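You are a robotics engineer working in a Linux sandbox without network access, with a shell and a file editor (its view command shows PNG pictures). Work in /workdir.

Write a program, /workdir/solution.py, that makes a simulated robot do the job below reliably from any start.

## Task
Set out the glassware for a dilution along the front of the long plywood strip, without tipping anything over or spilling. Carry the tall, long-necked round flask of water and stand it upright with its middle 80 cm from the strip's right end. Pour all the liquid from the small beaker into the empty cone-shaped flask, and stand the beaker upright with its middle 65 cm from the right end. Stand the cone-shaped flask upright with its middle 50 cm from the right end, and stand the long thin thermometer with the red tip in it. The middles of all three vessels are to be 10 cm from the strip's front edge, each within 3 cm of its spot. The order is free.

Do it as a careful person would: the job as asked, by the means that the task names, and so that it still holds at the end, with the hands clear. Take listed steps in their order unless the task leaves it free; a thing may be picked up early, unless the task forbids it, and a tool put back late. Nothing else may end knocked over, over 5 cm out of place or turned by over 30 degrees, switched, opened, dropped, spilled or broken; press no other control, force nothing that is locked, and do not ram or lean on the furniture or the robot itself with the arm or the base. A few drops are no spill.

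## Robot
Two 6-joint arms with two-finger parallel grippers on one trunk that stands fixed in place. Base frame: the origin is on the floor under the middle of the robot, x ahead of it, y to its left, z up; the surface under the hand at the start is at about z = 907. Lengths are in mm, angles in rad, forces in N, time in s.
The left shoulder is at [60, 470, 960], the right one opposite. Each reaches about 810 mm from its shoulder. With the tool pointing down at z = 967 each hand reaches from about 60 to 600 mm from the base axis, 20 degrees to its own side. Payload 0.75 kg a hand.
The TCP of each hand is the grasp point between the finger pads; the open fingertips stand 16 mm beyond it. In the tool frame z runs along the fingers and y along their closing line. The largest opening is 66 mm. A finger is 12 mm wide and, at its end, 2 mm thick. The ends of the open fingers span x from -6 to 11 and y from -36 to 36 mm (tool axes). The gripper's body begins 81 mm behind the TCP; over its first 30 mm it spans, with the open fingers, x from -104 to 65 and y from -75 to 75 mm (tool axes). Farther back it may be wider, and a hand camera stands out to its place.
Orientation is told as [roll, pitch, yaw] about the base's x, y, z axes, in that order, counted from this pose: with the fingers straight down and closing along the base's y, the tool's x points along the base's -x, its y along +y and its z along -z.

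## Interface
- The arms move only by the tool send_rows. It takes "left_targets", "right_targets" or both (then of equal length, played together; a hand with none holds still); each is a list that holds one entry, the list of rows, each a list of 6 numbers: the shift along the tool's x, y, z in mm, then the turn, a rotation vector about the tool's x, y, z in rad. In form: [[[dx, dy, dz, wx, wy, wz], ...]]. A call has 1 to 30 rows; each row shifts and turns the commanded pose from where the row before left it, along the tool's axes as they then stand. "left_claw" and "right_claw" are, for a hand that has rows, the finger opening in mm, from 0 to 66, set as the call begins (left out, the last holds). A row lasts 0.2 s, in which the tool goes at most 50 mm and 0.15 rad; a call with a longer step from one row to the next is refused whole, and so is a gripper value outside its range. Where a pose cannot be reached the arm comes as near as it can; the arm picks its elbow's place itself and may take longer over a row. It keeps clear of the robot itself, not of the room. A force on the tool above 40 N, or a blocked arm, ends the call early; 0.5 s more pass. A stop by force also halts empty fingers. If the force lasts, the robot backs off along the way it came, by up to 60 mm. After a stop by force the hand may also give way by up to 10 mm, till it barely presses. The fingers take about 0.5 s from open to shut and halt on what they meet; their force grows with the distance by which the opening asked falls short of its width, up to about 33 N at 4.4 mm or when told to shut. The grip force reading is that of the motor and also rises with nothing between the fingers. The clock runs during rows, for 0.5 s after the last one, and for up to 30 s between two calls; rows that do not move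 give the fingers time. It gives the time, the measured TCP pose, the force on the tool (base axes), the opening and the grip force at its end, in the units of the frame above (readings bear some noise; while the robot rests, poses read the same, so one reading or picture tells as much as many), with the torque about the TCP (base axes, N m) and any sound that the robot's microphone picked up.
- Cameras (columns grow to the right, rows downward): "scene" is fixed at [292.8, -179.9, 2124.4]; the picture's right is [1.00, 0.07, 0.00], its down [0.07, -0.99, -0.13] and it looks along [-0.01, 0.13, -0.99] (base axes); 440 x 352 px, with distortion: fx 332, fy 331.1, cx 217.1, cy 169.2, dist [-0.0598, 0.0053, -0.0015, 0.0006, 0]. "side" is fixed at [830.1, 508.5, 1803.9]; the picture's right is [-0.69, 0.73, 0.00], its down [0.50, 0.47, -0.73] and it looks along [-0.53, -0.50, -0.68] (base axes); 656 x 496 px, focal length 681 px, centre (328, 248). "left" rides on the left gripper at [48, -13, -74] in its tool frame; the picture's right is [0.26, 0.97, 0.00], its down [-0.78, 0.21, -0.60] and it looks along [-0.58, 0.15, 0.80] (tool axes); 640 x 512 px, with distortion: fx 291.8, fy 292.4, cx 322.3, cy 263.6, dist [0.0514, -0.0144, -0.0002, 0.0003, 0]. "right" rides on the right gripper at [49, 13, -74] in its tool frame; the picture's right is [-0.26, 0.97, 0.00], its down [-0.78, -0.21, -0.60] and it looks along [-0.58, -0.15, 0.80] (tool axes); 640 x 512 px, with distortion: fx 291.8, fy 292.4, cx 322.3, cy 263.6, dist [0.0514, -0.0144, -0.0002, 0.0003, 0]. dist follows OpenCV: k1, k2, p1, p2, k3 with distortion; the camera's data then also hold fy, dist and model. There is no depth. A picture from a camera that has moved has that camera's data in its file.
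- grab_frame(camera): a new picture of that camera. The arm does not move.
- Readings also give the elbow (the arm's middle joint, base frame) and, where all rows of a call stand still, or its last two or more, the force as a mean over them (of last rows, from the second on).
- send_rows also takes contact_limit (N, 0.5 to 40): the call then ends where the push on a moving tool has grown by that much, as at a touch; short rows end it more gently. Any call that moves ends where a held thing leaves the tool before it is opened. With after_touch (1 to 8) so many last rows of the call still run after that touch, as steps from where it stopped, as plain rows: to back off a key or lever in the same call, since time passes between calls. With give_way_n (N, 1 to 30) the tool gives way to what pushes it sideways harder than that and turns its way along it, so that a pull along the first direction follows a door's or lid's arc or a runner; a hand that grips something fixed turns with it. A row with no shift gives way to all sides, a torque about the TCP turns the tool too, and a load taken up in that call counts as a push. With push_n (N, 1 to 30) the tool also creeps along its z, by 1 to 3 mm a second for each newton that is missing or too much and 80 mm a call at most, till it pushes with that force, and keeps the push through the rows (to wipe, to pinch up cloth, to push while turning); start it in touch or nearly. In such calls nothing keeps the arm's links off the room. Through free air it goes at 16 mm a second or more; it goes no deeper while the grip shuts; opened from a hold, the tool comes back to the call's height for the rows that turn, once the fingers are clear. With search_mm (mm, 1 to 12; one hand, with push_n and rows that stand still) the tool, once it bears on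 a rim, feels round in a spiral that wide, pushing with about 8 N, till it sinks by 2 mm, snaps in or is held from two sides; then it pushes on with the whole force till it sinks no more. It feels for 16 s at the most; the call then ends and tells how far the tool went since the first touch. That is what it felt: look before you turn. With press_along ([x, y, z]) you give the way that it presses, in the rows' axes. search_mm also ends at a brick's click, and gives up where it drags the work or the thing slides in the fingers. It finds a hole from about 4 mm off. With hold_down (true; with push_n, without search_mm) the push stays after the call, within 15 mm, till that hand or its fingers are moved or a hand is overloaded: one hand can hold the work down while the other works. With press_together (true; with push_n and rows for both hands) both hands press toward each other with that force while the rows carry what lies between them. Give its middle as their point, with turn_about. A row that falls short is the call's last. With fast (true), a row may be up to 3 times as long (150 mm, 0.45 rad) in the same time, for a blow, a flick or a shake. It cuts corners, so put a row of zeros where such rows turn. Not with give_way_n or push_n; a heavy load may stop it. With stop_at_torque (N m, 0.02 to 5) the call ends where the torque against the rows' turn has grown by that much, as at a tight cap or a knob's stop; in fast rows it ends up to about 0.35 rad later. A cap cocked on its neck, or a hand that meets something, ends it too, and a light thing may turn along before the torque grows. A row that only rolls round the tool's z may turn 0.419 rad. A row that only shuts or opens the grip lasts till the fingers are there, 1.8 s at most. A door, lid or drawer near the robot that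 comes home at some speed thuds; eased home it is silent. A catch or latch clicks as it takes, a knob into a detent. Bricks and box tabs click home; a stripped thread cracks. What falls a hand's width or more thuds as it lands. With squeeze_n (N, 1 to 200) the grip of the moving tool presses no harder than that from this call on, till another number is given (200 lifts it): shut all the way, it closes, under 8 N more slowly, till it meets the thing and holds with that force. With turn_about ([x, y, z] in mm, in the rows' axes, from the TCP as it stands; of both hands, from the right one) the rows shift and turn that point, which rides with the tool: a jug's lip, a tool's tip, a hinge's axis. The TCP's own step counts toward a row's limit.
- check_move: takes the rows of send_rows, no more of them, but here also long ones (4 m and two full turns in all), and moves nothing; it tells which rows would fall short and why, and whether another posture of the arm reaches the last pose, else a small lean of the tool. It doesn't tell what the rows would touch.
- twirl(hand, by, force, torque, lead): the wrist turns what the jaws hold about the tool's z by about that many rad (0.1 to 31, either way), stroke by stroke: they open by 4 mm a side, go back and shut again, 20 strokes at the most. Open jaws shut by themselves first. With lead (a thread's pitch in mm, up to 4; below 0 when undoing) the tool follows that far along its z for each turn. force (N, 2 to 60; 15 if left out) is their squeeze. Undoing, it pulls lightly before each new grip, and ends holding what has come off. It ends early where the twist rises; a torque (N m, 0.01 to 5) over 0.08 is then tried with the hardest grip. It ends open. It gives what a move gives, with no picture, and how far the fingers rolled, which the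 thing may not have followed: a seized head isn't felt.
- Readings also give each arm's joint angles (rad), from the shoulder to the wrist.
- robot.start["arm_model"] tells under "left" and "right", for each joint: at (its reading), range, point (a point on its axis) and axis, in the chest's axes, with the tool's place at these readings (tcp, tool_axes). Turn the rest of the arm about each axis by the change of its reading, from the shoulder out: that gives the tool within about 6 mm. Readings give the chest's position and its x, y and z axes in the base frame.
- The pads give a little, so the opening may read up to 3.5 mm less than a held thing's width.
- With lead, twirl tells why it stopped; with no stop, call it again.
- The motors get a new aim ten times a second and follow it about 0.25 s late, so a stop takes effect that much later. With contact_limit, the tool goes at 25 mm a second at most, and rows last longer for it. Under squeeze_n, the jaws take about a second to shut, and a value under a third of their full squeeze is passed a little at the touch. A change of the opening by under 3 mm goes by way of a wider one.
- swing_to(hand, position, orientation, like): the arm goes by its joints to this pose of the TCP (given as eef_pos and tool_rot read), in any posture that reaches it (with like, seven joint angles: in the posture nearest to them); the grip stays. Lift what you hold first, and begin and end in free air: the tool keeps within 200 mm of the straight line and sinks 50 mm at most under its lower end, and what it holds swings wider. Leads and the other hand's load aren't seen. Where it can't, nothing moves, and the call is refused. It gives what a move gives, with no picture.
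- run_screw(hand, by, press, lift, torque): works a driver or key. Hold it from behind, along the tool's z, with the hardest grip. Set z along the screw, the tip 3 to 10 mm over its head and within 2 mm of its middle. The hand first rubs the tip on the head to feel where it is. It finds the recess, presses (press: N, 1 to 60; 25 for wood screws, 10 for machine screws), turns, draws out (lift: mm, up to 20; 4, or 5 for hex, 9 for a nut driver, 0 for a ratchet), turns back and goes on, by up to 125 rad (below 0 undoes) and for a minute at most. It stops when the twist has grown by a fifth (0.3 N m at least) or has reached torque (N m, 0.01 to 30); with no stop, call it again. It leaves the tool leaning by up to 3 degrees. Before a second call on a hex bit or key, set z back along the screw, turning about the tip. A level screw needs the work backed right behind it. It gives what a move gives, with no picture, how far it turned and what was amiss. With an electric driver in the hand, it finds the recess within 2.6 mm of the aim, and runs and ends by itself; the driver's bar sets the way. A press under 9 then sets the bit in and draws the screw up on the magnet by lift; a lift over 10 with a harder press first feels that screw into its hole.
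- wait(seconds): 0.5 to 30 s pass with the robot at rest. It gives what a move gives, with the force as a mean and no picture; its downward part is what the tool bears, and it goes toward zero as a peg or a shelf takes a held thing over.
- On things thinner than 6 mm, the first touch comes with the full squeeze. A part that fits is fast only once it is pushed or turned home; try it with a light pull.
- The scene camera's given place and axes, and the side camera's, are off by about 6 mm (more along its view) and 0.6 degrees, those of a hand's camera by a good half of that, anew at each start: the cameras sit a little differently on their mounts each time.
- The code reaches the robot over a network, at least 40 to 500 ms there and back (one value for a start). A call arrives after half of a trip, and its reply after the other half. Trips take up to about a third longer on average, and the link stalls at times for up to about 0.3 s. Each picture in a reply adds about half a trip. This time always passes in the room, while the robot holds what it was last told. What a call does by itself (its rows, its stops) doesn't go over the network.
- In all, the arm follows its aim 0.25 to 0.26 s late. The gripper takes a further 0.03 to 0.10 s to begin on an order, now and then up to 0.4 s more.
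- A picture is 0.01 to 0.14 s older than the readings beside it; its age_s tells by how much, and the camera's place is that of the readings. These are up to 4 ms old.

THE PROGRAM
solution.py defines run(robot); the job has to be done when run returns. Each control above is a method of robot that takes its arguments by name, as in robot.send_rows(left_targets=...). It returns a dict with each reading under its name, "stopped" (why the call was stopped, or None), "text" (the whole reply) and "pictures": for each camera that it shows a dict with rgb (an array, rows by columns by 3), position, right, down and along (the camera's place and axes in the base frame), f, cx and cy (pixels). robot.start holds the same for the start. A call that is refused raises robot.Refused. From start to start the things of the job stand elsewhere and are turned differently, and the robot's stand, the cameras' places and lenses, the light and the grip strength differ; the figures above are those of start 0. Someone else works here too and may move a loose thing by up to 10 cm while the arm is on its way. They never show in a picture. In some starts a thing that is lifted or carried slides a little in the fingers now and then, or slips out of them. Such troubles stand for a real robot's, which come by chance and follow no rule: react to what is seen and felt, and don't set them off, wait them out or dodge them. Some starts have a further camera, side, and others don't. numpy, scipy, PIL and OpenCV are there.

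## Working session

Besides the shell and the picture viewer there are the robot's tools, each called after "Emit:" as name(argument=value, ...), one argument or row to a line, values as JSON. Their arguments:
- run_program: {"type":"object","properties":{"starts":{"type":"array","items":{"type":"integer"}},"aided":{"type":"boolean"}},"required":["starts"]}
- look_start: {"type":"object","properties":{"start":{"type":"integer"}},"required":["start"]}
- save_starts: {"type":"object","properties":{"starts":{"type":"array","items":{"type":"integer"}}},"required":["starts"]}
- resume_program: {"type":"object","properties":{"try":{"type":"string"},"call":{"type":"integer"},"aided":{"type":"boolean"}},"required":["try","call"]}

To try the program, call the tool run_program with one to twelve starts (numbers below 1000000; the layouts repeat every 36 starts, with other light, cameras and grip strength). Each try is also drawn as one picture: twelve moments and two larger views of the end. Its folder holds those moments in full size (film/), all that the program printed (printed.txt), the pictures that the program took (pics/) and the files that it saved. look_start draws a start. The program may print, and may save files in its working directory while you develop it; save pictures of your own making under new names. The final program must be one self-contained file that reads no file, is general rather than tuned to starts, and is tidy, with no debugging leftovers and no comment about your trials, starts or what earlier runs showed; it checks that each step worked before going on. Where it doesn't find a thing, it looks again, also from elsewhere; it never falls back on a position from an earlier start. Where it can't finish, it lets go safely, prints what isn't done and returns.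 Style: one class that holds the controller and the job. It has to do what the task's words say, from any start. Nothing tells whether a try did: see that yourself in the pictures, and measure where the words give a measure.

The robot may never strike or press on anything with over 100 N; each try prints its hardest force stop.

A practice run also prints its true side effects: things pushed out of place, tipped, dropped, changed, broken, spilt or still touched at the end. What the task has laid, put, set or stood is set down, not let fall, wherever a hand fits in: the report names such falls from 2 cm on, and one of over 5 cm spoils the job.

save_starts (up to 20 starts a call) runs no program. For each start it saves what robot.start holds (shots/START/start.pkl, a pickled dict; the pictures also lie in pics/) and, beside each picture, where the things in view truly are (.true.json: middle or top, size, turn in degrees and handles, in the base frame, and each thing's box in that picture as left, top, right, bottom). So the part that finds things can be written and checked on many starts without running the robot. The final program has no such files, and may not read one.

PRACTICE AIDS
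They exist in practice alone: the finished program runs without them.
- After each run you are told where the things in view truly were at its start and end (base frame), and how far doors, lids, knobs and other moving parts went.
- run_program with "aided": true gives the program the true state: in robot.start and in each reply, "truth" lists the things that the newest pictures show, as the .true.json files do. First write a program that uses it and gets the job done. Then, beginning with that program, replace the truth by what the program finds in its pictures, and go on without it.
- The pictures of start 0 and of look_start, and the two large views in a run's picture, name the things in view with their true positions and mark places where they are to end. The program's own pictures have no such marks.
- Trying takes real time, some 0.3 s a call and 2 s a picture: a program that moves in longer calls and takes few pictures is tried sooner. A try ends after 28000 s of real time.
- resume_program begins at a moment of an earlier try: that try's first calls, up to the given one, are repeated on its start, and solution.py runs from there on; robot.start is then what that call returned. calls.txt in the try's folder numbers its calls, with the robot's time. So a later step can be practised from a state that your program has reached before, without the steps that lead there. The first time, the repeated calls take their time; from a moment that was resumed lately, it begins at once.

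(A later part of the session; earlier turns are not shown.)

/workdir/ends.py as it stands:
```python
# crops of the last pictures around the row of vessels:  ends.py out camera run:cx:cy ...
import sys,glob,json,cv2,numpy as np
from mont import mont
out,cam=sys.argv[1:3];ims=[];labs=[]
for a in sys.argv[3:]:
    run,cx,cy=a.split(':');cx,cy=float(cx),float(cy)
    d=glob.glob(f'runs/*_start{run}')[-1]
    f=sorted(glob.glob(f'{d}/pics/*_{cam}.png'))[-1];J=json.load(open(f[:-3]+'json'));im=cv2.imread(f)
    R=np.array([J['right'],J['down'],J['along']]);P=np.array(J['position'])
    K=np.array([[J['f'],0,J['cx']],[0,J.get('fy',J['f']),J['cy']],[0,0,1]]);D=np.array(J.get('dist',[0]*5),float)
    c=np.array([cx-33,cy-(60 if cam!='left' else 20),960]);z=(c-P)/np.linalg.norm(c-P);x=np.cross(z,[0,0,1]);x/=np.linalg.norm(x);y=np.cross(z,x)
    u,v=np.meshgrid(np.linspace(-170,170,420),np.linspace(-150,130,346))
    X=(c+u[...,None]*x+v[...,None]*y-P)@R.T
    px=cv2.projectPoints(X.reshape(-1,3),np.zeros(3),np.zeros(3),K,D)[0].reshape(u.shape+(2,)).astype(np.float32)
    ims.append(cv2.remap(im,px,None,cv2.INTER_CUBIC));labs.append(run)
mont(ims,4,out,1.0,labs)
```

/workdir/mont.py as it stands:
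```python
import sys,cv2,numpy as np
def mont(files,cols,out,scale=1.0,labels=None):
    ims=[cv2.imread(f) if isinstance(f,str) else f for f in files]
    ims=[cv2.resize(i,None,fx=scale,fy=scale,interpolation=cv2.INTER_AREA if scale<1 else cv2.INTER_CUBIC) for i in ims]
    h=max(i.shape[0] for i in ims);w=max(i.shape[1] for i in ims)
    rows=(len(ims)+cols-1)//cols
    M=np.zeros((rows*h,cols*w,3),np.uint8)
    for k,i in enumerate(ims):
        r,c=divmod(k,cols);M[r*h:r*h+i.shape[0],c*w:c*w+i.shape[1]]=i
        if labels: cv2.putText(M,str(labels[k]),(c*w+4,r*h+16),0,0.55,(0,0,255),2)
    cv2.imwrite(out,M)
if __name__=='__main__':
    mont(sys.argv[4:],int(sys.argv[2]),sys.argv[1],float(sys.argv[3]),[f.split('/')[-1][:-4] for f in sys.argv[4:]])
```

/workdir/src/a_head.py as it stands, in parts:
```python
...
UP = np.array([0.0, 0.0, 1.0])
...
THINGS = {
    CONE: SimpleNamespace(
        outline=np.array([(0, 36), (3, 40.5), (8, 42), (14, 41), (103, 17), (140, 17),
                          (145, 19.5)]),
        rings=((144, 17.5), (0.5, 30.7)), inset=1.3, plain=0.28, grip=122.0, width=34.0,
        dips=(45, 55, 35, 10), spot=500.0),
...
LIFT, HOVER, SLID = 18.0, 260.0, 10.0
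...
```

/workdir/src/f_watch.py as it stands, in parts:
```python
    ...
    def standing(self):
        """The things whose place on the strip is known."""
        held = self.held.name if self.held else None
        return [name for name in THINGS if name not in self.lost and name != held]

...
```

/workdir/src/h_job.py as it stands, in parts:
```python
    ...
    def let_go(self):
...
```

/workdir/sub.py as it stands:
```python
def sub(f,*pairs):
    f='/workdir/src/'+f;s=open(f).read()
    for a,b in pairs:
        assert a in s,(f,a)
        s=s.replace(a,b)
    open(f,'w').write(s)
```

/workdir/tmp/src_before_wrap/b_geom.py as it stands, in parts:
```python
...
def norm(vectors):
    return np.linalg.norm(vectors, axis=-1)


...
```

View /workdir/tmp/e_side.png

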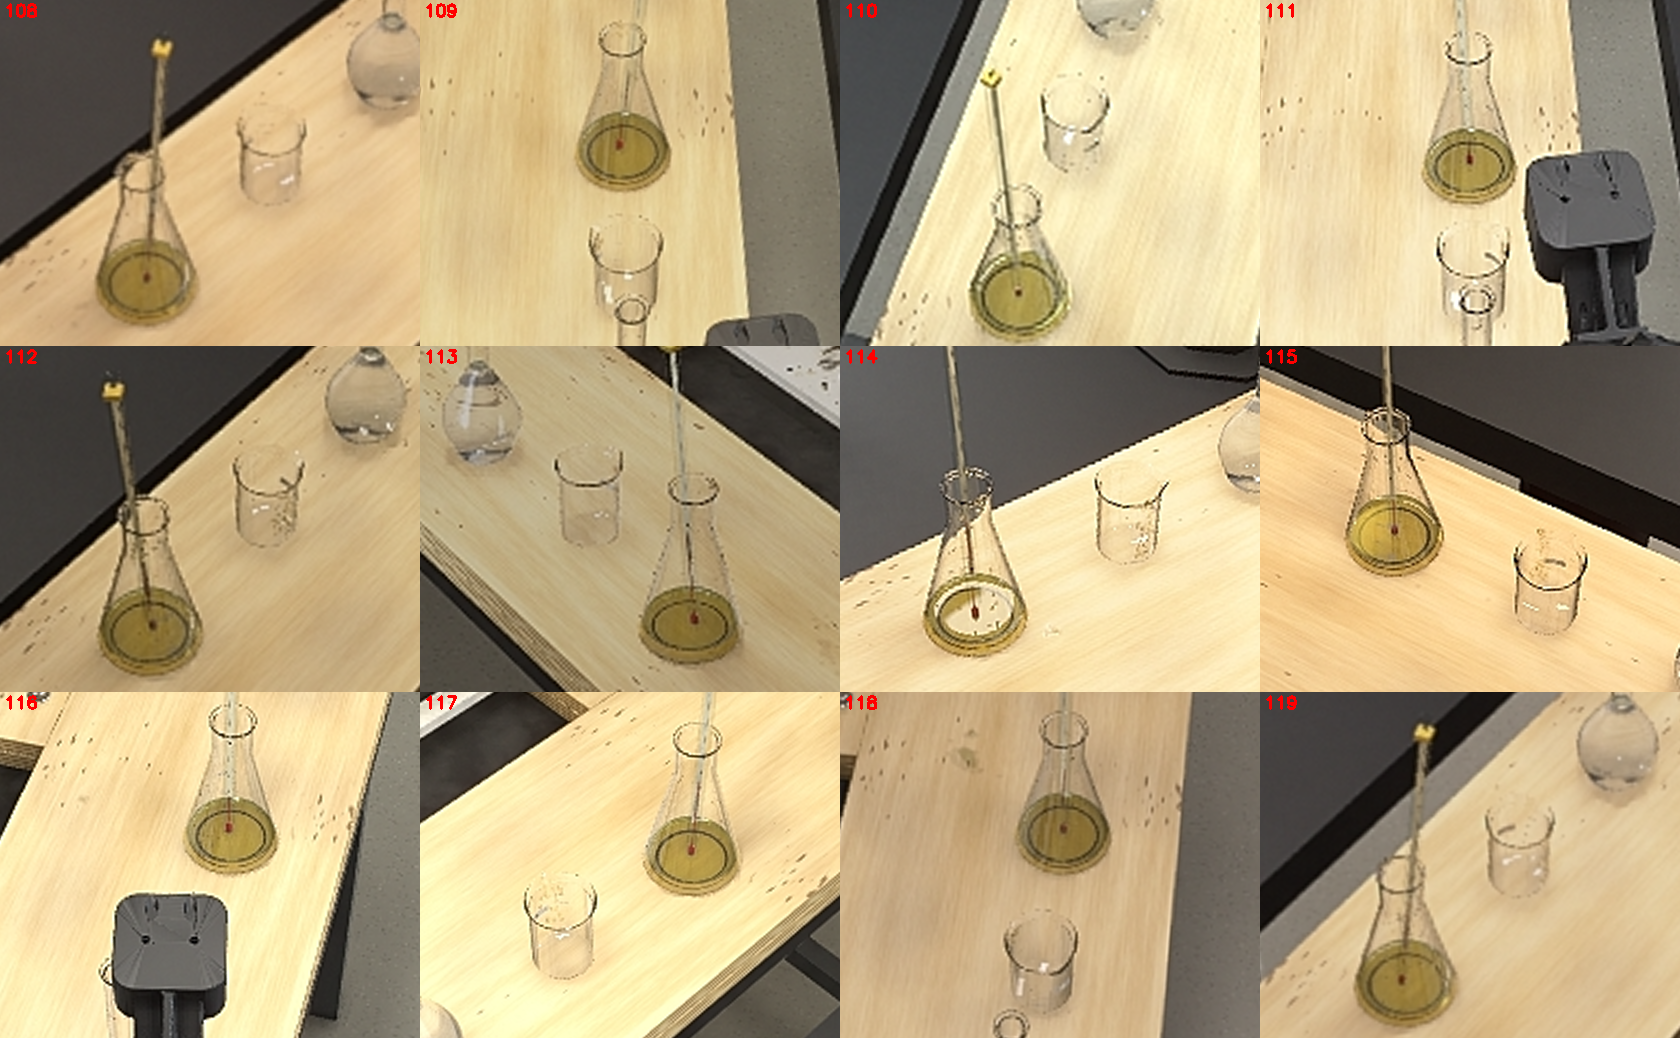

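View /workdir/tmp/e_right.png

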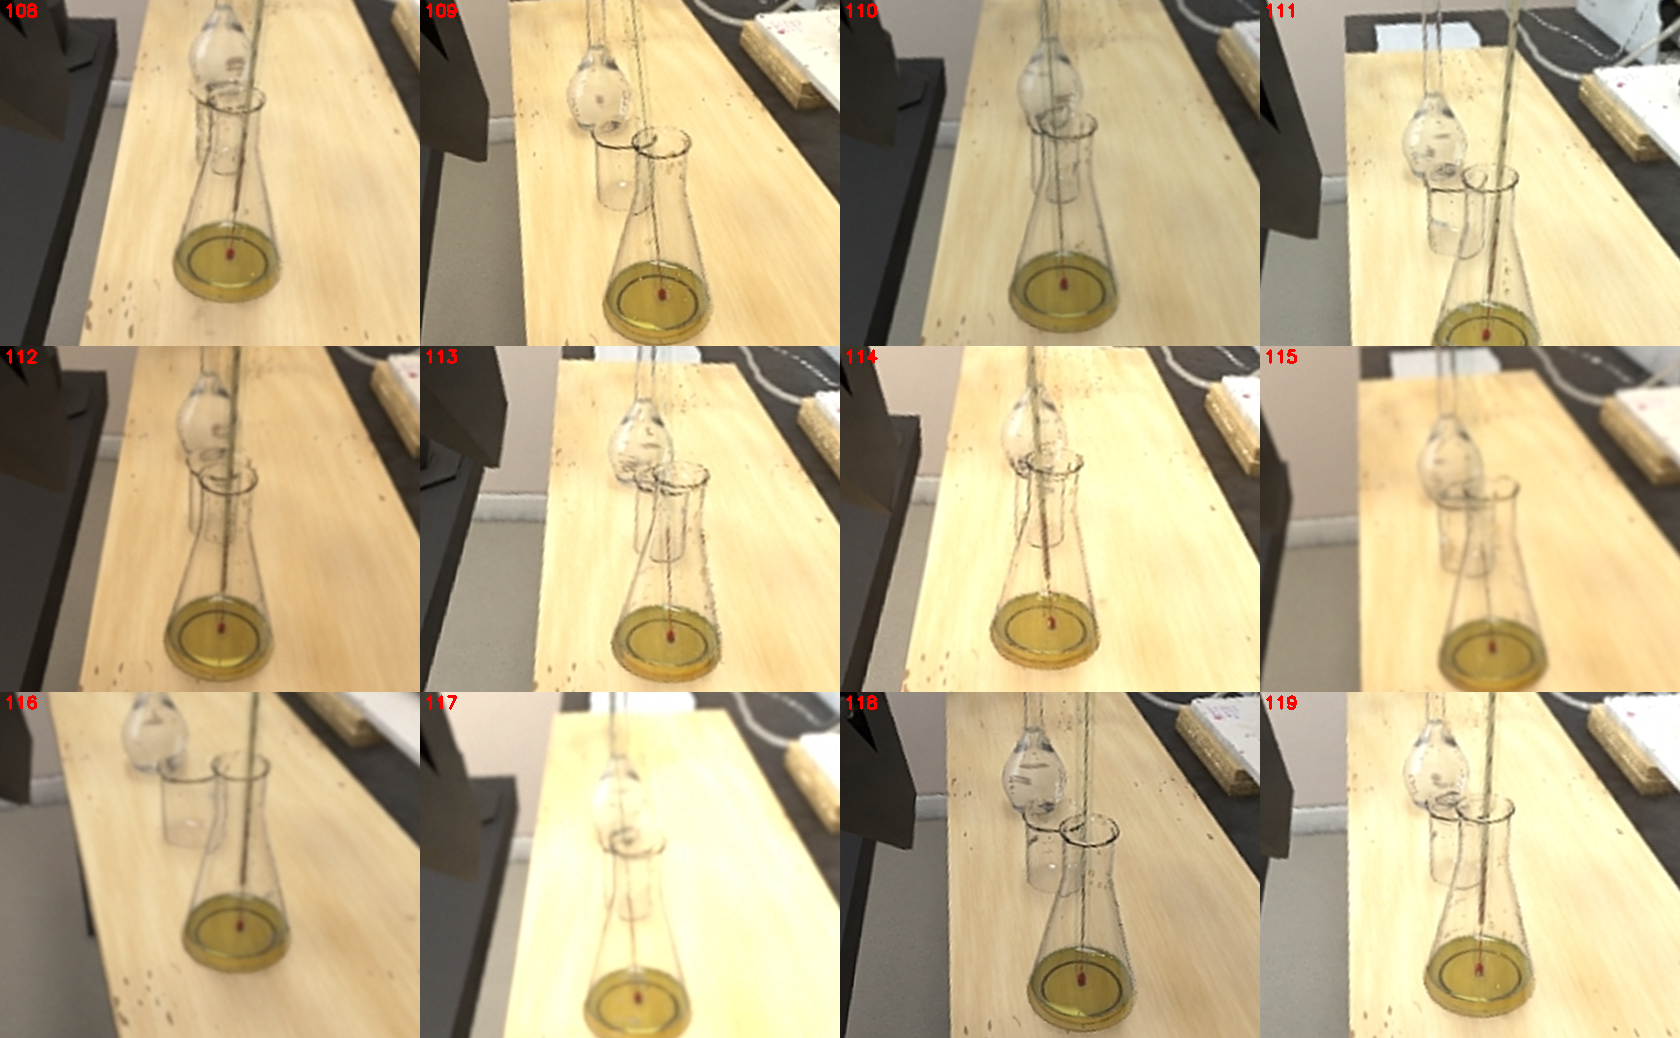

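Emit:
run_program(
  starts=[120,121,122,123,124,125,126,127,128,129,130,131],
  aided=false,
)

```text
start 120: the program ran to its end; ended at 340 s after 249 calls; force stops 0; side effects: none; picture: runs/018_start120/film.png
truly, at the start (base frame, mm): small beaker middle [383.0, 80.0, 944.0], turned -92.0 degrees; conical flask middle [408.0, -80.0, 979.0], turned -73.0 degrees; plywood front strip top [421.0, 15.0, 907.0], turned -90.0 degrees; measuring flask middle [482.0, 334.0, 1012.0], turned -120.0 degrees; lab thermometer middle [357.0, -358.0, 912.0], turned 80.0 degrees; white data connector middle [564.0, -518.0, 910.0], turned -85.0 degrees
truly, at the end (base frame, mm): small beaker middle [390.0, 25.0, 944.0], turned -116.0 degrees; conical flask middle [389.0, -122.0, 979.0], turned -79.0 degrees; plywood front strip top [421.0, 15.0, 907.0], turned -90.0 degrees; measuring flask middle [388.0, 177.0, 1012.0], turned -150.0 degrees; lab thermometer middle [399.0, -126.0, 1060.0], turned -26.0 degrees; white data connector middle [564.0, -518.0, 910.0], turned -85.0 degrees
truly, parts that move: hotplate power switch turns from -12 (shut) to 12 (open) degrees: 12 at the start, 12 to 12 on the way, 12 at the end; heat knob turns from 0 (shut) to 270 (open) degrees: 0 at the start, 0 to 0 on the way, 0 at the end; stir knob turns from 0 (shut) to 270 (open) degrees: 0 at the start, 0 to 0 on the way, 0 at the end
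Setback: not where it was: conical flask
The glassware is set out.

start 121: the program ran to its end; ended at 371 s after 232 calls; force stops 0; side effects: none; picture: runs/018_start121/film.png
truly, at the start (base frame, mm): small beaker middle [467.0, 59.0, 944.0], turned -173.0 degrees; conical flask middle [329.0, -67.0, 979.0], turned -104.0 degrees; plywood front strip top [371.0, 65.0, 907.0], turned -90.0 degrees; measuring flask middle [447.0, 425.0, 1012.0], turned 34.0 degrees; lab thermometer middle [465.0, -247.0, 912.0], turned -170.0 degrees; white data connector middle [514.0, -468.0, 910.0], turned -85.0 degrees; paper label middle [651.0, 455.0, 921.0], turned -90.0 degrees
truly, at the end (base frame, mm): small beaker middle [339.0, 72.0, 944.0], turned 136.0 degrees; conical flask middle [329.0, -67.0, 979.0], turned -104.0 degrees; plywood front strip top [371.0, 65.0, 907.0], turned -90.0 degrees; measuring flask middle [351.0, 224.0, 1012.0], turned -5.0 degrees; lab thermometer middle [319.0, -63.0, 1061.0], turned 140.0 degrees; white data connector middle [514.0, -468.0, 910.0], turned -85.0 degrees; paper label middle [651.0, 455.0, 921.0], turned -90.0 degrees
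truly, parts that move: stir knob turns from 0 (shut) to 270 (open) degrees: 0 at the start, 0 to 0 on the way, 0 at the end; heat knob turns from 0 (shut) to 270 (open) degrees: 0 at the start, 0 to 0 on the way, 0 at the end; hotplate power switch turns from -12 (shut) to 12 (open) degrees: 12 at the start, 12 to 12 on the way, 12 at the end; clamp jaw turns from -3 (shut) to 25 (open) degrees: -0.8 at the start, -0.8 to -0.8 on the way, -0.8 at the end; chromatograph power switch turns from -12 (shut) to 12 (open) degrees: 12 at the start, 12 to 12 on the way, 12 at the end
Setback: the round flask has slid in the fingers
Setback: a move ended early: stopped in row 9 (right hand): the held thing left the tool; the commanded pose is now the measured one
The glassware is set out.

start 122: the program ran to its end; ended at 380 s after 273 calls; force stops 0; side effects: none; picture: runs/018_start122/film.png
truly, at the start (base frame, mm): small beaker middle [442.0, 114.0, 944.0], turned -50.0 degrees; conical flask middle [486.0, -114.0, 979.0], turned -7.0 degrees; plywood front strip top [371.0, 65.0, 907.0], turned -90.0 degrees; measuring flask middle [407.0, 412.0, 1012.0], turned -153.0 degrees; lab thermometer middle [476.0, -388.0, 912.0], turned 95.0 degrees; white data connector middle [514.0, -468.0, 910.0], turned -85.0 degrees; paper label middle [651.0, 455.0, 921.0], turned -90.0 degrees
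truly, at the end (base frame, mm): small beaker middle [340.0, 75.0, 944.0], turned -96.0 degrees; conical flask middle [341.0, -77.0, 979.0], turned 17.0 degrees; plywood front strip top [371.0, 65.0, 907.0], turned -90.0 degrees; measuring flask middle [339.0, 228.0, 1012.0], turned 179.0 degrees; lab thermometer middle [349.0, -85.0, 1061.0], turned -38.0 degrees; white data connector middle [514.0, -468.0, 910.0], turned -85.0 degrees; paper label middle [651.0, 455.0, 921.0], turned -90.0 degrees
truly, parts that move: stir knob turns from 0 (shut) to 270 (open) degrees: 0 at the start, 0 to 0 on the way, 0 at the end; heat knob turns from 0 (shut) to 270 (open) degrees: 0 at the start, 0 to 0 on the way, 0 at the end; hotplate power switch turns from -12 (shut) to 12 (open) degrees: 12 at the start, 12 to 12 on the way, 12 at the end; clamp jaw turns from -3 (shut) to 25 (open) degrees: -0.8 at the start, -0.8 to -0.8 on the way, -0.8 at the end
Setback: the conical flask has slid in the fingers
Setback: the beaker has slid in the fingers
Setback: the beaker hangs too low in the fingers to pour from it
The glassware is set out.

start 123: the program ran to its end; ended at 281 s after 228 calls; force stops 0; side effects: none; picture: runs/018_start123/film.png
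truly, at the start (base frame, mm): small beaker middle [497.0, 139.0, 944.0], turned 91.0 degrees; conical flask middle [395.0, -125.0, 979.0], turned -151.0 degrees; plywood front strip top [371.0, 65.0, 907.0], turned -90.0 degrees; measuring flask middle [426.0, 431.0, 1012.0], turned 173.0 degrees; lab thermometer middle [417.0, -369.0, 912.0], turned 103.0 degrees; white data connector middle [514.0, -468.0, 910.0], turned -85.0 degrees; paper label middle [651.0, 455.0, 921.0], turned -90.0 degrees
truly, at the end (base frame, mm): small beaker middle [339.0, 74.0, 944.0], turned 29.0 degrees; conical flask middle [340.0, -74.0, 979.0], turned -138.0 degrees; plywood front strip top [371.0, 65.0, 907.0], turned -90.0 degrees; measuring flask middle [337.0, 230.0, 1012.0], turned 131.0 degrees; lab thermometer middle [340.0, -63.0, 1060.0], turned 94.0 degrees; white data connector middle [514.0, -468.0, 910.0], turned -85.0 degrees; paper label middle [651.0, 455.0, 921.0], turned -90.0 degrees
truly, parts that move: hotplate power switch turns from -12 (shut) to 12 (open) degrees: 12 at the start, 12 to 12 on the way, 12 at the end; stir knob turns from 0 (shut) to 270 (open) degrees: 0 at the start, 0 to 0 on the way, 0 at the end; heat knob turns from 0 (shut) to 270 (open) degrees: 0 at the start, 0 to 0 on the way, 0 at the end; chromatograph power switch turns from -12 (shut) to 12 (open) degrees: 12 at the start, 12 to 12 on the way, 12 at the end
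The glassware is set out.

start 124: the program ran to its end; ended at 283 s after 229 calls; force stops 0; side effects: none; picture: runs/018_start124/film.png
truly, at the start (base frame, mm): small beaker middle [411.0, 12.0, 944.0], turned 153.0 degrees; conical flask middle [334.0, -103.0, 979.0], turned -129.0 degrees; plywood front strip top [371.0, 65.0, 907.0], turned -90.0 degrees; measuring flask middle [490.0, 338.0, 1012.0], turned -8.0 degrees; lab thermometer middle [349.0, -310.0, 912.0], turned -36.0 degrees; white data connector middle [514.0, -468.0, 910.0], turned -85.0 degrees; paper label middle [651.0, 455.0, 921.0], turned -90.0 degrees
truly, at the end (base frame, mm): small beaker middle [339.0, 76.0, 944.0], turned 107.0 degrees; conical flask middle [339.0, -75.0, 979.0], turned -123.0 degrees; plywood front strip top [371.0, 65.0, 907.0], turned -90.0 degrees; measuring flask middle [340.0, 224.0, 1012.0], turned -38.0 degrees; lab thermometer middle [338.0, -64.0, 1061.0], turned 92.0 degrees; white data connector middle [514.0, -468.0, 910.0], turned -85.0 degrees; paper label middle [651.0, 455.0, 921.0], turned -90.0 degrees
truly, parts that move: hotplate power switch turns from -12 (shut) to 12 (open) degrees: 12 at the start, 12 to 12 on the way, 12 at the end; stir knob turns from 0 (shut) to 270 (open) degrees: 0 at the start, 0 to 0 on the way, 0 at the end; heat knob turns from 0 (shut) to 270 (open) degrees: 0 at the start, 0 to 0 on the way, 0 at the end; clamp jaw turns from -3 (shut) to 25 (open) degrees: -0.8 at the start, -0.8 to -0.8 on the way, -0.8 at the end
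The glassware is set out.

start 125: the program ran to its end; ended at 350 s after 226 calls; force stops 0; side effects: none; picture: runs/018_start125/film.png
truly, at the start (base frame, mm): small beaker middle [497.0, 211.0, 944.0], turned -48.0 degrees; conical flask middle [498.0, -83.0, 979.0], turned 85.0 degrees; plywood front strip top [421.0, 115.0, 907.0], turned -90.0 degrees; measuring flask middle [503.0, 325.0, 1012.0], turned -18.0 degrees; lab thermometer middle [448.0, -328.0, 912.0], turned 95.0 degrees; white data connector middle [564.0, -418.0, 910.0], turned -85.0 degrees
truly, at the end (base frame, mm): small beaker middle [389.0, 125.0, 944.0], turned -154.0 degrees; conical flask middle [388.0, -25.0, 979.0], turned 92.0 degrees; plywood front strip top [421.0, 115.0, 907.0], turned -90.0 degrees; measuring flask middle [386.0, 274.0, 1012.0], turned -37.0 degrees; lab thermometer middle [388.0, -36.0, 1060.0], turned -89.0 degrees; white data connector middle [564.0, -418.0, 910.0], turned -85.0 degrees
truly, parts that move: hotplate power switch turns from -12 (shut) to 12 (open) degrees: 12 at the start, 12 to 12 on the way, 12 at the end; stir knob turns from 0 (shut) to 270 (open) degrees: 0 at the start, 0 to 0 on the way, 0 at the end; heat knob turns from 0 (shut) to 270 (open) degrees: 0 at the start, 0 to 0 on the way, 0 at the end
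The glassware is set out.

start 126: the program ran to its end; ended at 357 s after 297 calls; force stops 0; side effects: none; picture: runs/018_start126/film.png
truly, at the start (base frame, mm): small beaker middle [559.0, 224.0, 944.0], turned 106.0 degrees; conical flask middle [571.0, -15.0, 979.0], turned -50.0 degrees; plywood front strip top [471.0, 165.0, 907.0], turned -90.0 degrees; measuring flask middle [484.0, 337.0, 1012.0], turned -61.0 degrees; lab thermometer middle [408.0, -226.0, 912.0], turned -128.0 degrees; white data connector middle [614.0, -368.0, 910.0], turned -85.0 degrees
truly, at the end (base frame, mm): small beaker middle [440.0, 174.0, 944.0], turned 17.0 degrees; conical flask middle [439.0, 29.0, 979.0], turned -43.0 degrees; plywood front strip top [471.0, 165.0, 907.0], turned -90.0 degrees; measuring flask middle [436.0, 325.0, 1012.0], turned -67.0 degrees; lab thermometer middle [438.0, 40.0, 1061.0], turned 92.0 degrees; white data connector middle [614.0, -368.0, 910.0], turned -85.0 degrees
truly, parts that move: hotplate power switch turns from -12 (shut) to 12 (open) degrees: 12 at the start, 12 to 12 on the way, 12 at the end; stir knob turns from 0 (shut) to 270 (open) degrees: 0 at the start, 0 to 0 on the way, 0 at the end; heat knob turns from 0 (shut) to 270 (open) degrees: 0 at the start, 0 to 0 on the way, 0 at the end
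Setback: the beaker has slid in the fingers
Setback: the beaker hangs too low in the fingers to pour from it
Setback: not where it was: thermometer
The glassware is set out.

start 127: the program ran to its end; ended at 337 s after 231 calls; force stops 0; side effects: none; picture: runs/018_start127/film.png
truly, at the start (base frame, mm): small beaker middle [383.0, 199.0, 944.0], turned -130.0 degrees; conical flask middle [533.0, -42.0, 979.0], turned -30.0 degrees; plywood front strip top [421.0, 115.0, 907.0], turned -90.0 degrees; measuring flask middle [540.0, 290.0, 1012.0], turned 176.0 degrees; lab thermometer middle [406.0, -215.0, 912.0], turned 179.0 degrees; white data connector middle [564.0, -418.0, 910.0], turned -85.0 degrees
truly, at the end (base frame, mm): small beaker middle [388.0, 123.0, 944.0], turned -167.0 degrees; conical flask middle [387.0, -22.0, 979.0], turned -1.0 degrees; plywood front strip top [421.0, 115.0, 907.0], turned -90.0 degrees; measuring flask middle [388.0, 275.0, 1012.0], turned 160.0 degrees; lab thermometer middle [399.0, -23.0, 1060.0], turned -5.0 degrees; white data connector middle [564.0, -418.0, 910.0], turned -85.0 degrees
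truly, parts that move: hotplate power switch turns from -12 (shut) to 12 (open) degrees: 12 at the start, 12 to 12 on the way, 12 at the end; stir knob turns from 0 (shut) to 270 (open) degrees: 0 at the start, 0 to 0 on the way, 0 at the end; heat knob turns from 0 (shut) to 270 (open) degrees: 0 at the start, 0 to 0 on the way, 0 at the end
The glassware is set out.

start 128: the program ran to its end; ended at 280 s after 232 calls; force stops 0; side effects: none; picture: runs/018_start128/film.png
truly, at the start (base frame, mm): small beaker middle [369.0, 64.0, 944.0], turned 66.0 degrees; conical flask middle [360.0, -165.0, 979.0], turned -141.0 degrees; plywood front strip top [371.0, 65.0, 907.0], turned -90.0 degrees; measuring flask middle [306.0, 353.0, 1012.0], turned -163.0 degrees; lab thermometer middle [358.0, -362.0, 912.0], turned 143.0 degrees; white data connector middle [514.0, -468.0, 910.0], turned -85.0 degrees; paper label middle [651.0, 455.0, 921.0], turned -90.0 degrees
truly, at the end (base frame, mm): small beaker middle [340.0, 77.0, 944.0], turned 62.0 degrees; conical flask middle [339.0, -73.0, 979.0], turned -127.0 degrees; plywood front strip top [371.0, 65.0, 907.0], turned -90.0 degrees; measuring flask middle [337.0, 227.0, 1012.0], turned -176.0 degrees; lab thermometer middle [342.0, -83.0, 1061.0], turned -74.0 degrees; white data connector middle [514.0, -468.0, 910.0], turned -85.0 degrees; paper label middle [651.0, 455.0, 921.0], turned -90.0 degrees
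truly, parts that move: stir knob turns from 0 (shut) to 270 (open) degrees: 0 at the start, 0 to 0 on the way, 0 at the end; heat knob turns from 0 (shut) to 270 (open) degrees: 0 at the start, 0 to 0 on the way, 0 at the end; hotplate power switch turns from -12 (shut) to 12 (open) degrees: 12 at the start, 12 to 12 on the way, 12 at the end
The glassware is set out.

start 129: the program ran to its end; ended at 371 s after 265 calls; force stops 0; side effects: none; picture: runs/018_start129/film.png
truly, at the start (base frame, mm): small beaker middle [506.0, 107.0, 944.0], turned 65.0 degrees; conical flask middle [440.0, -120.0, 979.0], turned -90.0 degrees; plywood front strip top [371.0, 65.0, 907.0], turned -90.0 degrees; measuring flask middle [362.0, 387.0, 1012.0], turned -154.0 degrees; lab thermometer middle [281.0, -287.0, 912.0], turned -94.0 degrees; white data connector middle [514.0, -468.0, 910.0], turned -85.0 degrees; paper label middle [651.0, 455.0, 921.0], turned -90.0 degrees
truly, at the end (base frame, mm): small beaker middle [340.0, 75.0, 944.0], turned 60.0 degrees; conical flask middle [338.0, -75.0, 979.0], turned -73.0 degrees; plywood front strip top [371.0, 65.0, 907.0], turned -90.0 degrees; measuring flask middle [337.0, 228.0, 1012.0], turned 173.0 degrees; lab thermometer middle [328.0, -71.0, 1061.0], turned 157.0 degrees; white data connector middle [514.0, -468.0, 910.0], turned -85.0 degrees; paper label middle [651.0, 455.0, 921.0], turned -90.0 degrees
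truly, parts that move: hotplate power switch turns from -12 (shut) to 12 (open) degrees: 12 at the start, 12 to 12 on the way, 12 at the end; stir knob turns from 0 (shut) to 270 (open) degrees: 0 at the start, 0 to 0 on the way, 0 at the end; heat knob turns from 0 (shut) to 270 (open) degrees: 0 at the start, 0 to 0 on the way, 0 at the end
Setback: the beaker has slid in the fingers
Setback: the beaker hangs too low in the fingers to pour from it
The glassware is set out.

start 130: the program ran to its end; ended at 288 s after 229 calls; force stops 0; side effects: none; picture: runs/018_start130/film.png
truly, at the start (base frame, mm): small beaker middle [364.0, 141.0, 944.0], turned 127.0 degrees; conical flask middle [397.0, -72.0, 979.0], turned -14.0 degrees; plywood front strip top [371.0, 65.0, 907.0], turned -90.0 degrees; measuring flask middle [450.0, 335.0, 1012.0], turned -85.0 degrees; lab thermometer middle [466.0, -237.0, 912.0], turned 28.0 degrees; white data connector middle [514.0, -468.0, 910.0], turned -85.0 degrees; paper label middle [651.0, 455.0, 921.0], turned -90.0 degrees
truly, at the end (base frame, mm): small beaker middle [336.0, 74.0, 944.0], turned 61.0 degrees; conical flask middle [339.0, -75.0, 979.0], turned -3.0 degrees; plywood front strip top [371.0, 65.0, 907.0], turned -90.0 degrees; measuring flask middle [336.0, 225.0, 1012.0], turned -102.0 degrees; lab thermometer middle [329.0, -70.0, 1061.0], turned 152.0 degrees; white data connector middle [514.0, -468.0, 910.0], turned -85.0 degrees; paper label middle [651.0, 455.0, 921.0], turned -90.0 degrees
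truly, parts that move: stir knob turns from 0 (shut) to 270 (open) degrees: 0 at the start, 0 to 0 on the way, 0 at the end; heat knob turns from 0 (shut) to 270 (open) degrees: 0 at the start, 0 to 0 on the way, 0 at the end; hotplate power switch turns from -12 (shut) to 12 (open) degrees: 12 at the start, 12 to 12 on the way, 12 at the end
The glassware is set out.

start 131: the program ran to its end; ended at 336 s after 224 calls; force stops 0; side effects: none; picture: runs/018_start131/film.png
truly, at the start (base frame, mm): small beaker middle [314.0, 66.0, 944.0], turned 101.0 degrees; conical flask middle [462.0, -54.0, 979.0], turned 49.0 degrees; plywood front strip top [371.0, 65.0, 907.0], turned -90.0 degrees; measuring flask middle [365.0, 264.0, 1012.0], turned -102.0 degrees; lab thermometer middle [373.0, -294.0, 912.0], turned -144.0 degrees; white data connector middle [514.0, -468.0, 910.0], turned -85.0 degrees; paper label middle [651.0, 455.0, 921.0], turned -90.0 degrees
truly, at the end (base frame, mm): small beaker middle [339.0, 76.0, 944.0], turned 90.0 degrees; conical flask middle [337.0, -75.0, 979.0], turned 52.0 degrees; plywood front strip top [371.0, 65.0, 907.0], turned -90.0 degrees; measuring flask middle [340.0, 223.0, 1012.0], turned -109.0 degrees; lab thermometer middle [327.0, -75.0, 1060.0], turned -169.0 degrees; white data connector middle [514.0, -468.0, 910.0], turned -85.0 degrees; paper label middle [651.0, 455.0, 921.0], turned -90.0 degrees
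truly, parts that move: hotplate power switch turns from -12 (shut) to 12 (open) degrees: 12 at the start, 12 to 12 on the way, 12 at the end; stir knob turns from 0 (shut) to 270 (open) degrees: 0 at the start, 0 to 0 on the way, 0 at the end; heat knob turns from 0 (shut) to 270 (open) degrees: 0 at the start, 0 to 0 on the way, 0 at the end
Setback: the round flask has slid in the fingers
The glassware is set out.
```

```bash
cd /workdir && grep -n -i "left the tool\|stopped" runs/018_start121/calls.txt | cut -c1-300; tail -75 runs/018_start121/calls.txt | grep -v grab_frame | cut -c1-170
A="120:421:15 121:371:65 122:371:65 123:371:65 124:371:65 125:421:115 126:471:165 127:421:115 128:371:65 129:371:65 130:371:65 131:371:65"
python ends.py tmp/e_side.png side $A; python ends.py tmp/e_right.png right $A
```

```text
158 256.5 s send_rows
159 257.9 s send_rows
162 261.7 s send_rows
163 263.5 s send_rows
164 266.1 s send_rows
165 267.6 s send_rows
166 269.1 s send_rows
167 271.5 s send_rows
168 276.0 s send_rows
173 282.6 s send_rows
176 286.5 s send_rows
181 290.8 s send_rows
182 296.3 s send_rows
187 301.8 s send_rows
190 305.6 s send_rows
193 308.4 s send_rows
194 310.6 s send_rows
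195 312.1 s send_rows
196 313.5 s send_rows
197 314.9 s send_rows
198 316.4 s send_rows
199 317.9 s send_rows
200 319.3 s send_rows
203 322.9 s send_rows
204 324.7 s send_rows
205 329.2 s send_rows
206 333.6 s send_rows
211 339.3 s send_rows
216 344.9 s send_rows
217 346.4 s send_rows
218 348.1 s send_rows
219 349.5 s send_rows
224 356.4 s send_rows
225 357.9 s send_rows
226 359.3 s send_rows
227 362.4 s send_rows
228 369.1 s send_rows
```

View /workdir/runs/018_start121/film.png

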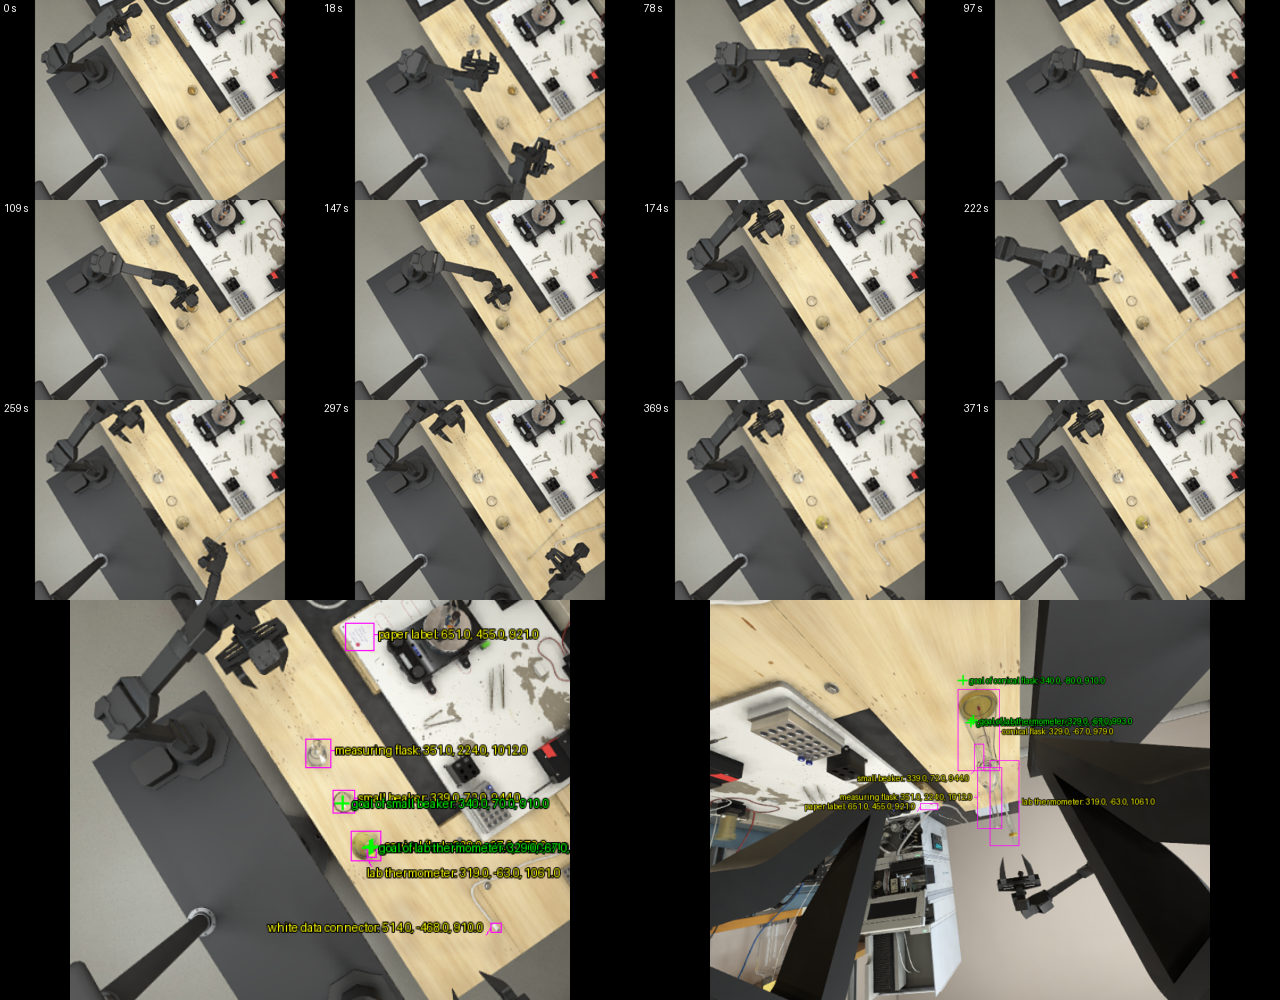

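View /workdir/tmp/e_side.png

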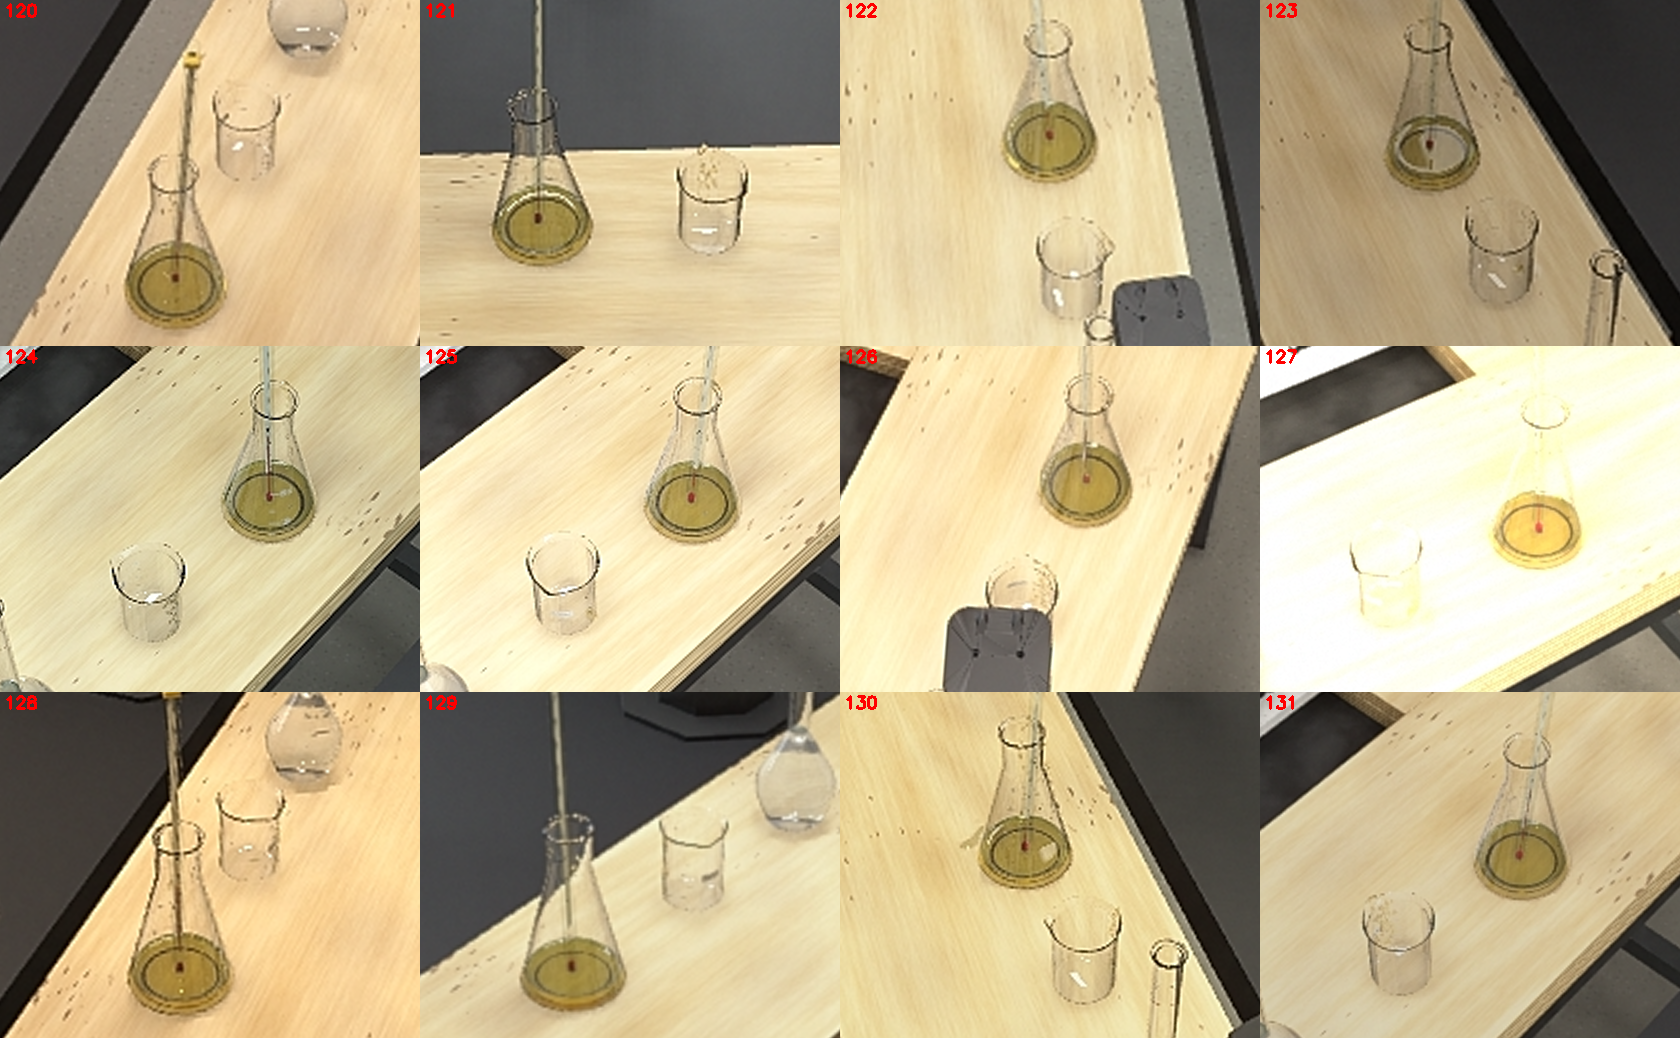

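```bash
cd /workdir && cat build.sh sub.py; cat t16.py; grep -n "is_placed\|self.poured = \|def let_go\|def set_down" src/*.py
```

```text
#!/bin/bash
# usage: build.sh [devfile]
cd /workdir
if [ -n "$1" ]; then cat src/[a-z]_*.py src/dev_rec.py src/$1 > solution.py; else cat src/[a-z]_*.py src/final_run.py | grep -v 'self\.trace(' > solution.py; fi
def sub(f,*pairs):
    f='/workdir/src/'+f;s=open(f).read()
    for a,b in pairs:
        assert a in s,(f,a)
        s=s.replace(a,b)
    open(f,'w').write(s)
"""planner: margins, heights of carries (max foot height / path length over 40 mm)"""
from t4 import *
import multiprocessing as mp
def hi(job,H,p):
    f=(job.tool(H.hand,p)@H.hold)[:,:3,3];return '%.0f'%norm(np.diff(f,axis=0))[f[1:,2]>907+40].sum()
def one(i):
    job=mk(i%36);out=[];t=time.time();worst=0
    if i>=36: out.append('mv '+displace(job,np.random.default_rng(i))[0])
    while job.undone() and len(out)<9:
        try: H=job.choose_step()
        except Setback: out.append('FAIL');break
        m=CARES.index(job.care);q=job.postures(H.hand,H.grasp)[0];o=f'{H.name[:1]}{H.hand[0]}'+(f' m{m}' if m else '')
        if H.name==ROD:
            p=job.first(job.insertions,H,q);job.inserted=True
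        else:
            if H.pours:
                th,tip=job.first(job.pourings,H,q);q=th[-1];job.poured=True;o+=' '+hi(job,H,th)
            if H.spot is not job.goal[H.name]: o='PARK '+o
            p=job.first(job.placings,H,q);job.place[H.name]=frame(position=H.spot);o+=' '+hi(job,H,p)
        out.append(o)
    return f'{i} %.0fs '%(time.time()-t)+'|'.join(out)
if __name__=='__main__':
    with mp.Pool(2) as p: R=p.map(one,range(*map(int,sys.argv[1:3])),1)
    for a,b in zip(R[::2],R[1::2]): print(a.ljust(48),b)
src/b_geom.py:109:        self.poured = self.inserted = False
src/dev2.py:66:        self.poured = True; self.rest(other); self.put(H)
src/dev5.py:36:        if self.poured and self.is_placed(BEAKER) and self.once('rodfirst'):
src/g_plan.py:230:    def is_placed(self, name):
src/g_plan.py:235:        done = {name: self.is_placed(name) for name in VESSELS} | {ROD: self.inserted}
src/g_plan.py:254:        for name in sorted(VESSELS, key=self.is_placed):
src/g_plan.py:264:        onward = [(name, self.goal[name]) for name in VESSELS if not self.is_placed(name)]
src/h_job.py:108:    def set_down(self):
src/h_job.py:132:    def let_go(self):
```

```bash
cd /workdir && export OMP_NUM_THREADS=1 OPENBLAS_NUM_THREADS=1 && cp solution.py keep_v1.py && sed -n 100,112p src/b_geom.py && sed -n 228,238p src/g_plan.py && sed -n 60,72p src/h_job.py && sed -n 108,116p src/h_job.py
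```

```text
        self.cameras = tuple(robot.start["pictures"])
        self.views, self.matches = [], []
        # Poses of the things, with z from foot to top, and the spots at which the vessels end.
        self.place, self.goal = {}, {}
        self.strip = None
        self.care = CARES[0]
        self.setbacks, self.chance = [], np.random.default_rng(0)
        self.lost = set(THINGS)
        self.held = None
        self.poured = self.inserted = False
                    yield np.vstack([up, swing])

    def is_placed(self, name):
        return name in self.standing() and norm(self.place[name][:3, 3] - self.goal[name]) < 15

    def undone(self):
        """The things with which something is still to be done, in their best order."""
        done = {name: self.is_placed(name) for name in VESSELS} | {ROD: self.inserted}
        return [name for name in (BEAKER, CONE, ROUND, ROD)
                if not done[name] or (name == BEAKER and not self.poured)]

        else:
            self.move(hand, grasp, pace=12, within=2.5)
        self.check(HANDS, [idle])
        if abs(self.fingers(hand, 0, rows=5, squeeze_n=SQUEEZE) - THINGS[name].width) > 4:
            raise Setback(f"the fingers missed the {name}")
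        hold = np.linalg.inv(self.tool(hand)) @ self.place[name]
        axis, across = unit(hold[:3, 2] * [1, 0, 1]), np.array([0, 1, 0])
        held.hold = frame(np.c_[np.cross(across, axis), across, axis], hold[:3, 3] * [1, 0, 1])
        held.first_hold, self.held = held.hold, held
        self.move(hand, shifted(self.tool(hand), LIFT * UP), pace=8)
        if name != ROD:
            self.check_hold(self.check(self.cameras, [idle]))

    def set_down(self):
        """Carries the held vessel to its spot, feels it onto the table and lets go."""
        held = self.held
        path = self.planned(self.placings)
        self.bring(path, held.spot + 60 * UP)
        self.lower(held.hand, shifted(self.amended(path[-1]), -LIFT * UP))
        self.let_go()

    def lay_down(self):
```

```bash
cd /workdir && export OMP_NUM_THREADS=1 OPENBLAS_NUM_THREADS=1 && python - <<'E'
from sub import sub
sub('b_geom.py',("""        self.lost = set(THINGS)
""","""        # The things whose place is not known, and the vessels that a hand has stood on the strip.
        self.lost, self.stood = set(THINGS), set()
"""))
sub('g_plan.py',("""        return name in self.standing() and norm(self.place[name][:3, 3] - self.goal[name]) < 15
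""","""        return (name in self.stood.intersection(self.standing())
                and norm(self.place[name][:3, 3] - self.goal[name]) < 15)
"""))
sub('h_job.py',("""        held.first_hold, self.held = held.hold, held
""","""        held.first_hold, self.held = held.hold, held
        self.stood.discard(name)
"""),("""-LIFT * UP))
        self.let_go()
""","""-LIFT * UP))
        self.let_go()
        self.stood.add(held.name)
"""))
E
sed -i 's/job.place\[H.name\]=frame(position=H.spot);/job.place[H.name]=frame(position=H.spot);job.stood.add(H.name);/' t16.py
./build.sh; head -12 t4.py; timeout 550 python t16.py 0 36
```

```text
from off import *
import lib,time
TN={ROUND:'measuring flask',BEAKER:'small beaker',CONE:'conical flask'}
def mk(i):
    s,t=lib.load(i);job=Off(Fake(s));c=np.array(t['plywood front strip']['top'])
    for n in TN:
        job.place[n]=frame(position=t[TN[n]]['centre'][:2]+[907]);job.goal[n]=c+[-33,THINGS[n].spot-638,0]
    r=t['lab thermometer'];job.place[ROD]=frame(attitude(r['yaw']*DEG,0),np.array(r['centre'])-150*heading(r['yaw']*DEG))
    job.reading=dict(s);job.lost=set();job.strip=frame(position=c+[-133,-638,0])
    for h in HANDS: job.reading[h+'_joint angles']=np.insert(job.mirrored(h,job.lookouts(h,job.goal[BEAKER])[0]),2,0)
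    return job
def desc(job,h,T): return '%.0f/%.0f'%(-np.arcsin(T[2,2]*.9999)/DEG,(np.arctan2(T[1,2],T[0,2])-job.bearing(h,T[:3,3]))/DEG)
0 1s cr 0|bl 64 65|rl 0|tr                       1 0s br 64 54|cr 0|rl 0|tr
2 0s br 64 54|cr 0|rl 0|tr                       3 1s cr 0|bl 72 64|rl 0|tr
4 1s bl 0|br 75 65|cr 0|rl 0|tr                  5 5s bl m1 0|cr 0|bl 66 56|rl 0|tr
6 5s br m1 64 54|cr 0|rl 0|tr                    7 2s cr 0|bl 64 65|rl 0|tr m1
8 1s br m1 64 54|cr 0|rl 0|tr m1                 9 6s bl m1 0|br m1 72 60|cr 0|rl 0|tr
10 1s br 64 54|cr 0|rl 0|tr                      11 2s bl 0|br 64 53|cr 0|rl 0|tr
12 7s cr m1 0|br m1 75 65|rl 0|tr                13 0s bl 64 54|cr 0|rl 0|tr
14 0s cr 0|bl 64 65|rl 0|tr m1                   15 1s cr 0|bl 64 65|rl 0|tr
16 0s bl 64 64|cr 0|rl 0|tr                      17 2s cr 0|bl 64 65|rl 0|tr m1
18 2s cr m1 0|bl m1 66 60|rl 0|tr                19 1s cr 0|bl 64 54|rl 0|tr
20 0s br 75 54|cr 0|rl 0|tr                      21 0s cr 0|bl 64 64|rl 0|tr
22 1s cr 0|bl 64 65|rl 0|tr m1                   23 1s br 64 54|cr 0|rl 0|tr
24 0s bl 75 65|cr 0|rl 0|tr m1                   25 2s cr 0|bl 67 56|rl 0|tr
26 0s br 76 54|cr 0|rl 0|tr                      27 1s cr 0|bl 66 57|rl 0|tr
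28 3s cr 0|bl 67 56|rl 0|tr                      29 1s cr 0|bl 76 54|rl 0|tr
30 0s bl 64 54|cr 0|rl 0|tr m1                   31 3s br m1 64 54|cr 0|rl 0|tr
32 5s cl 0|bl 65 54|rl 0|tr                      33 1s cr 0|bl 64 65|rl 0|tr
34 0s br 64 54|cr 0|rl 0|tr                      35 1s cr 0|bl 64 64|rl 0|tr
```

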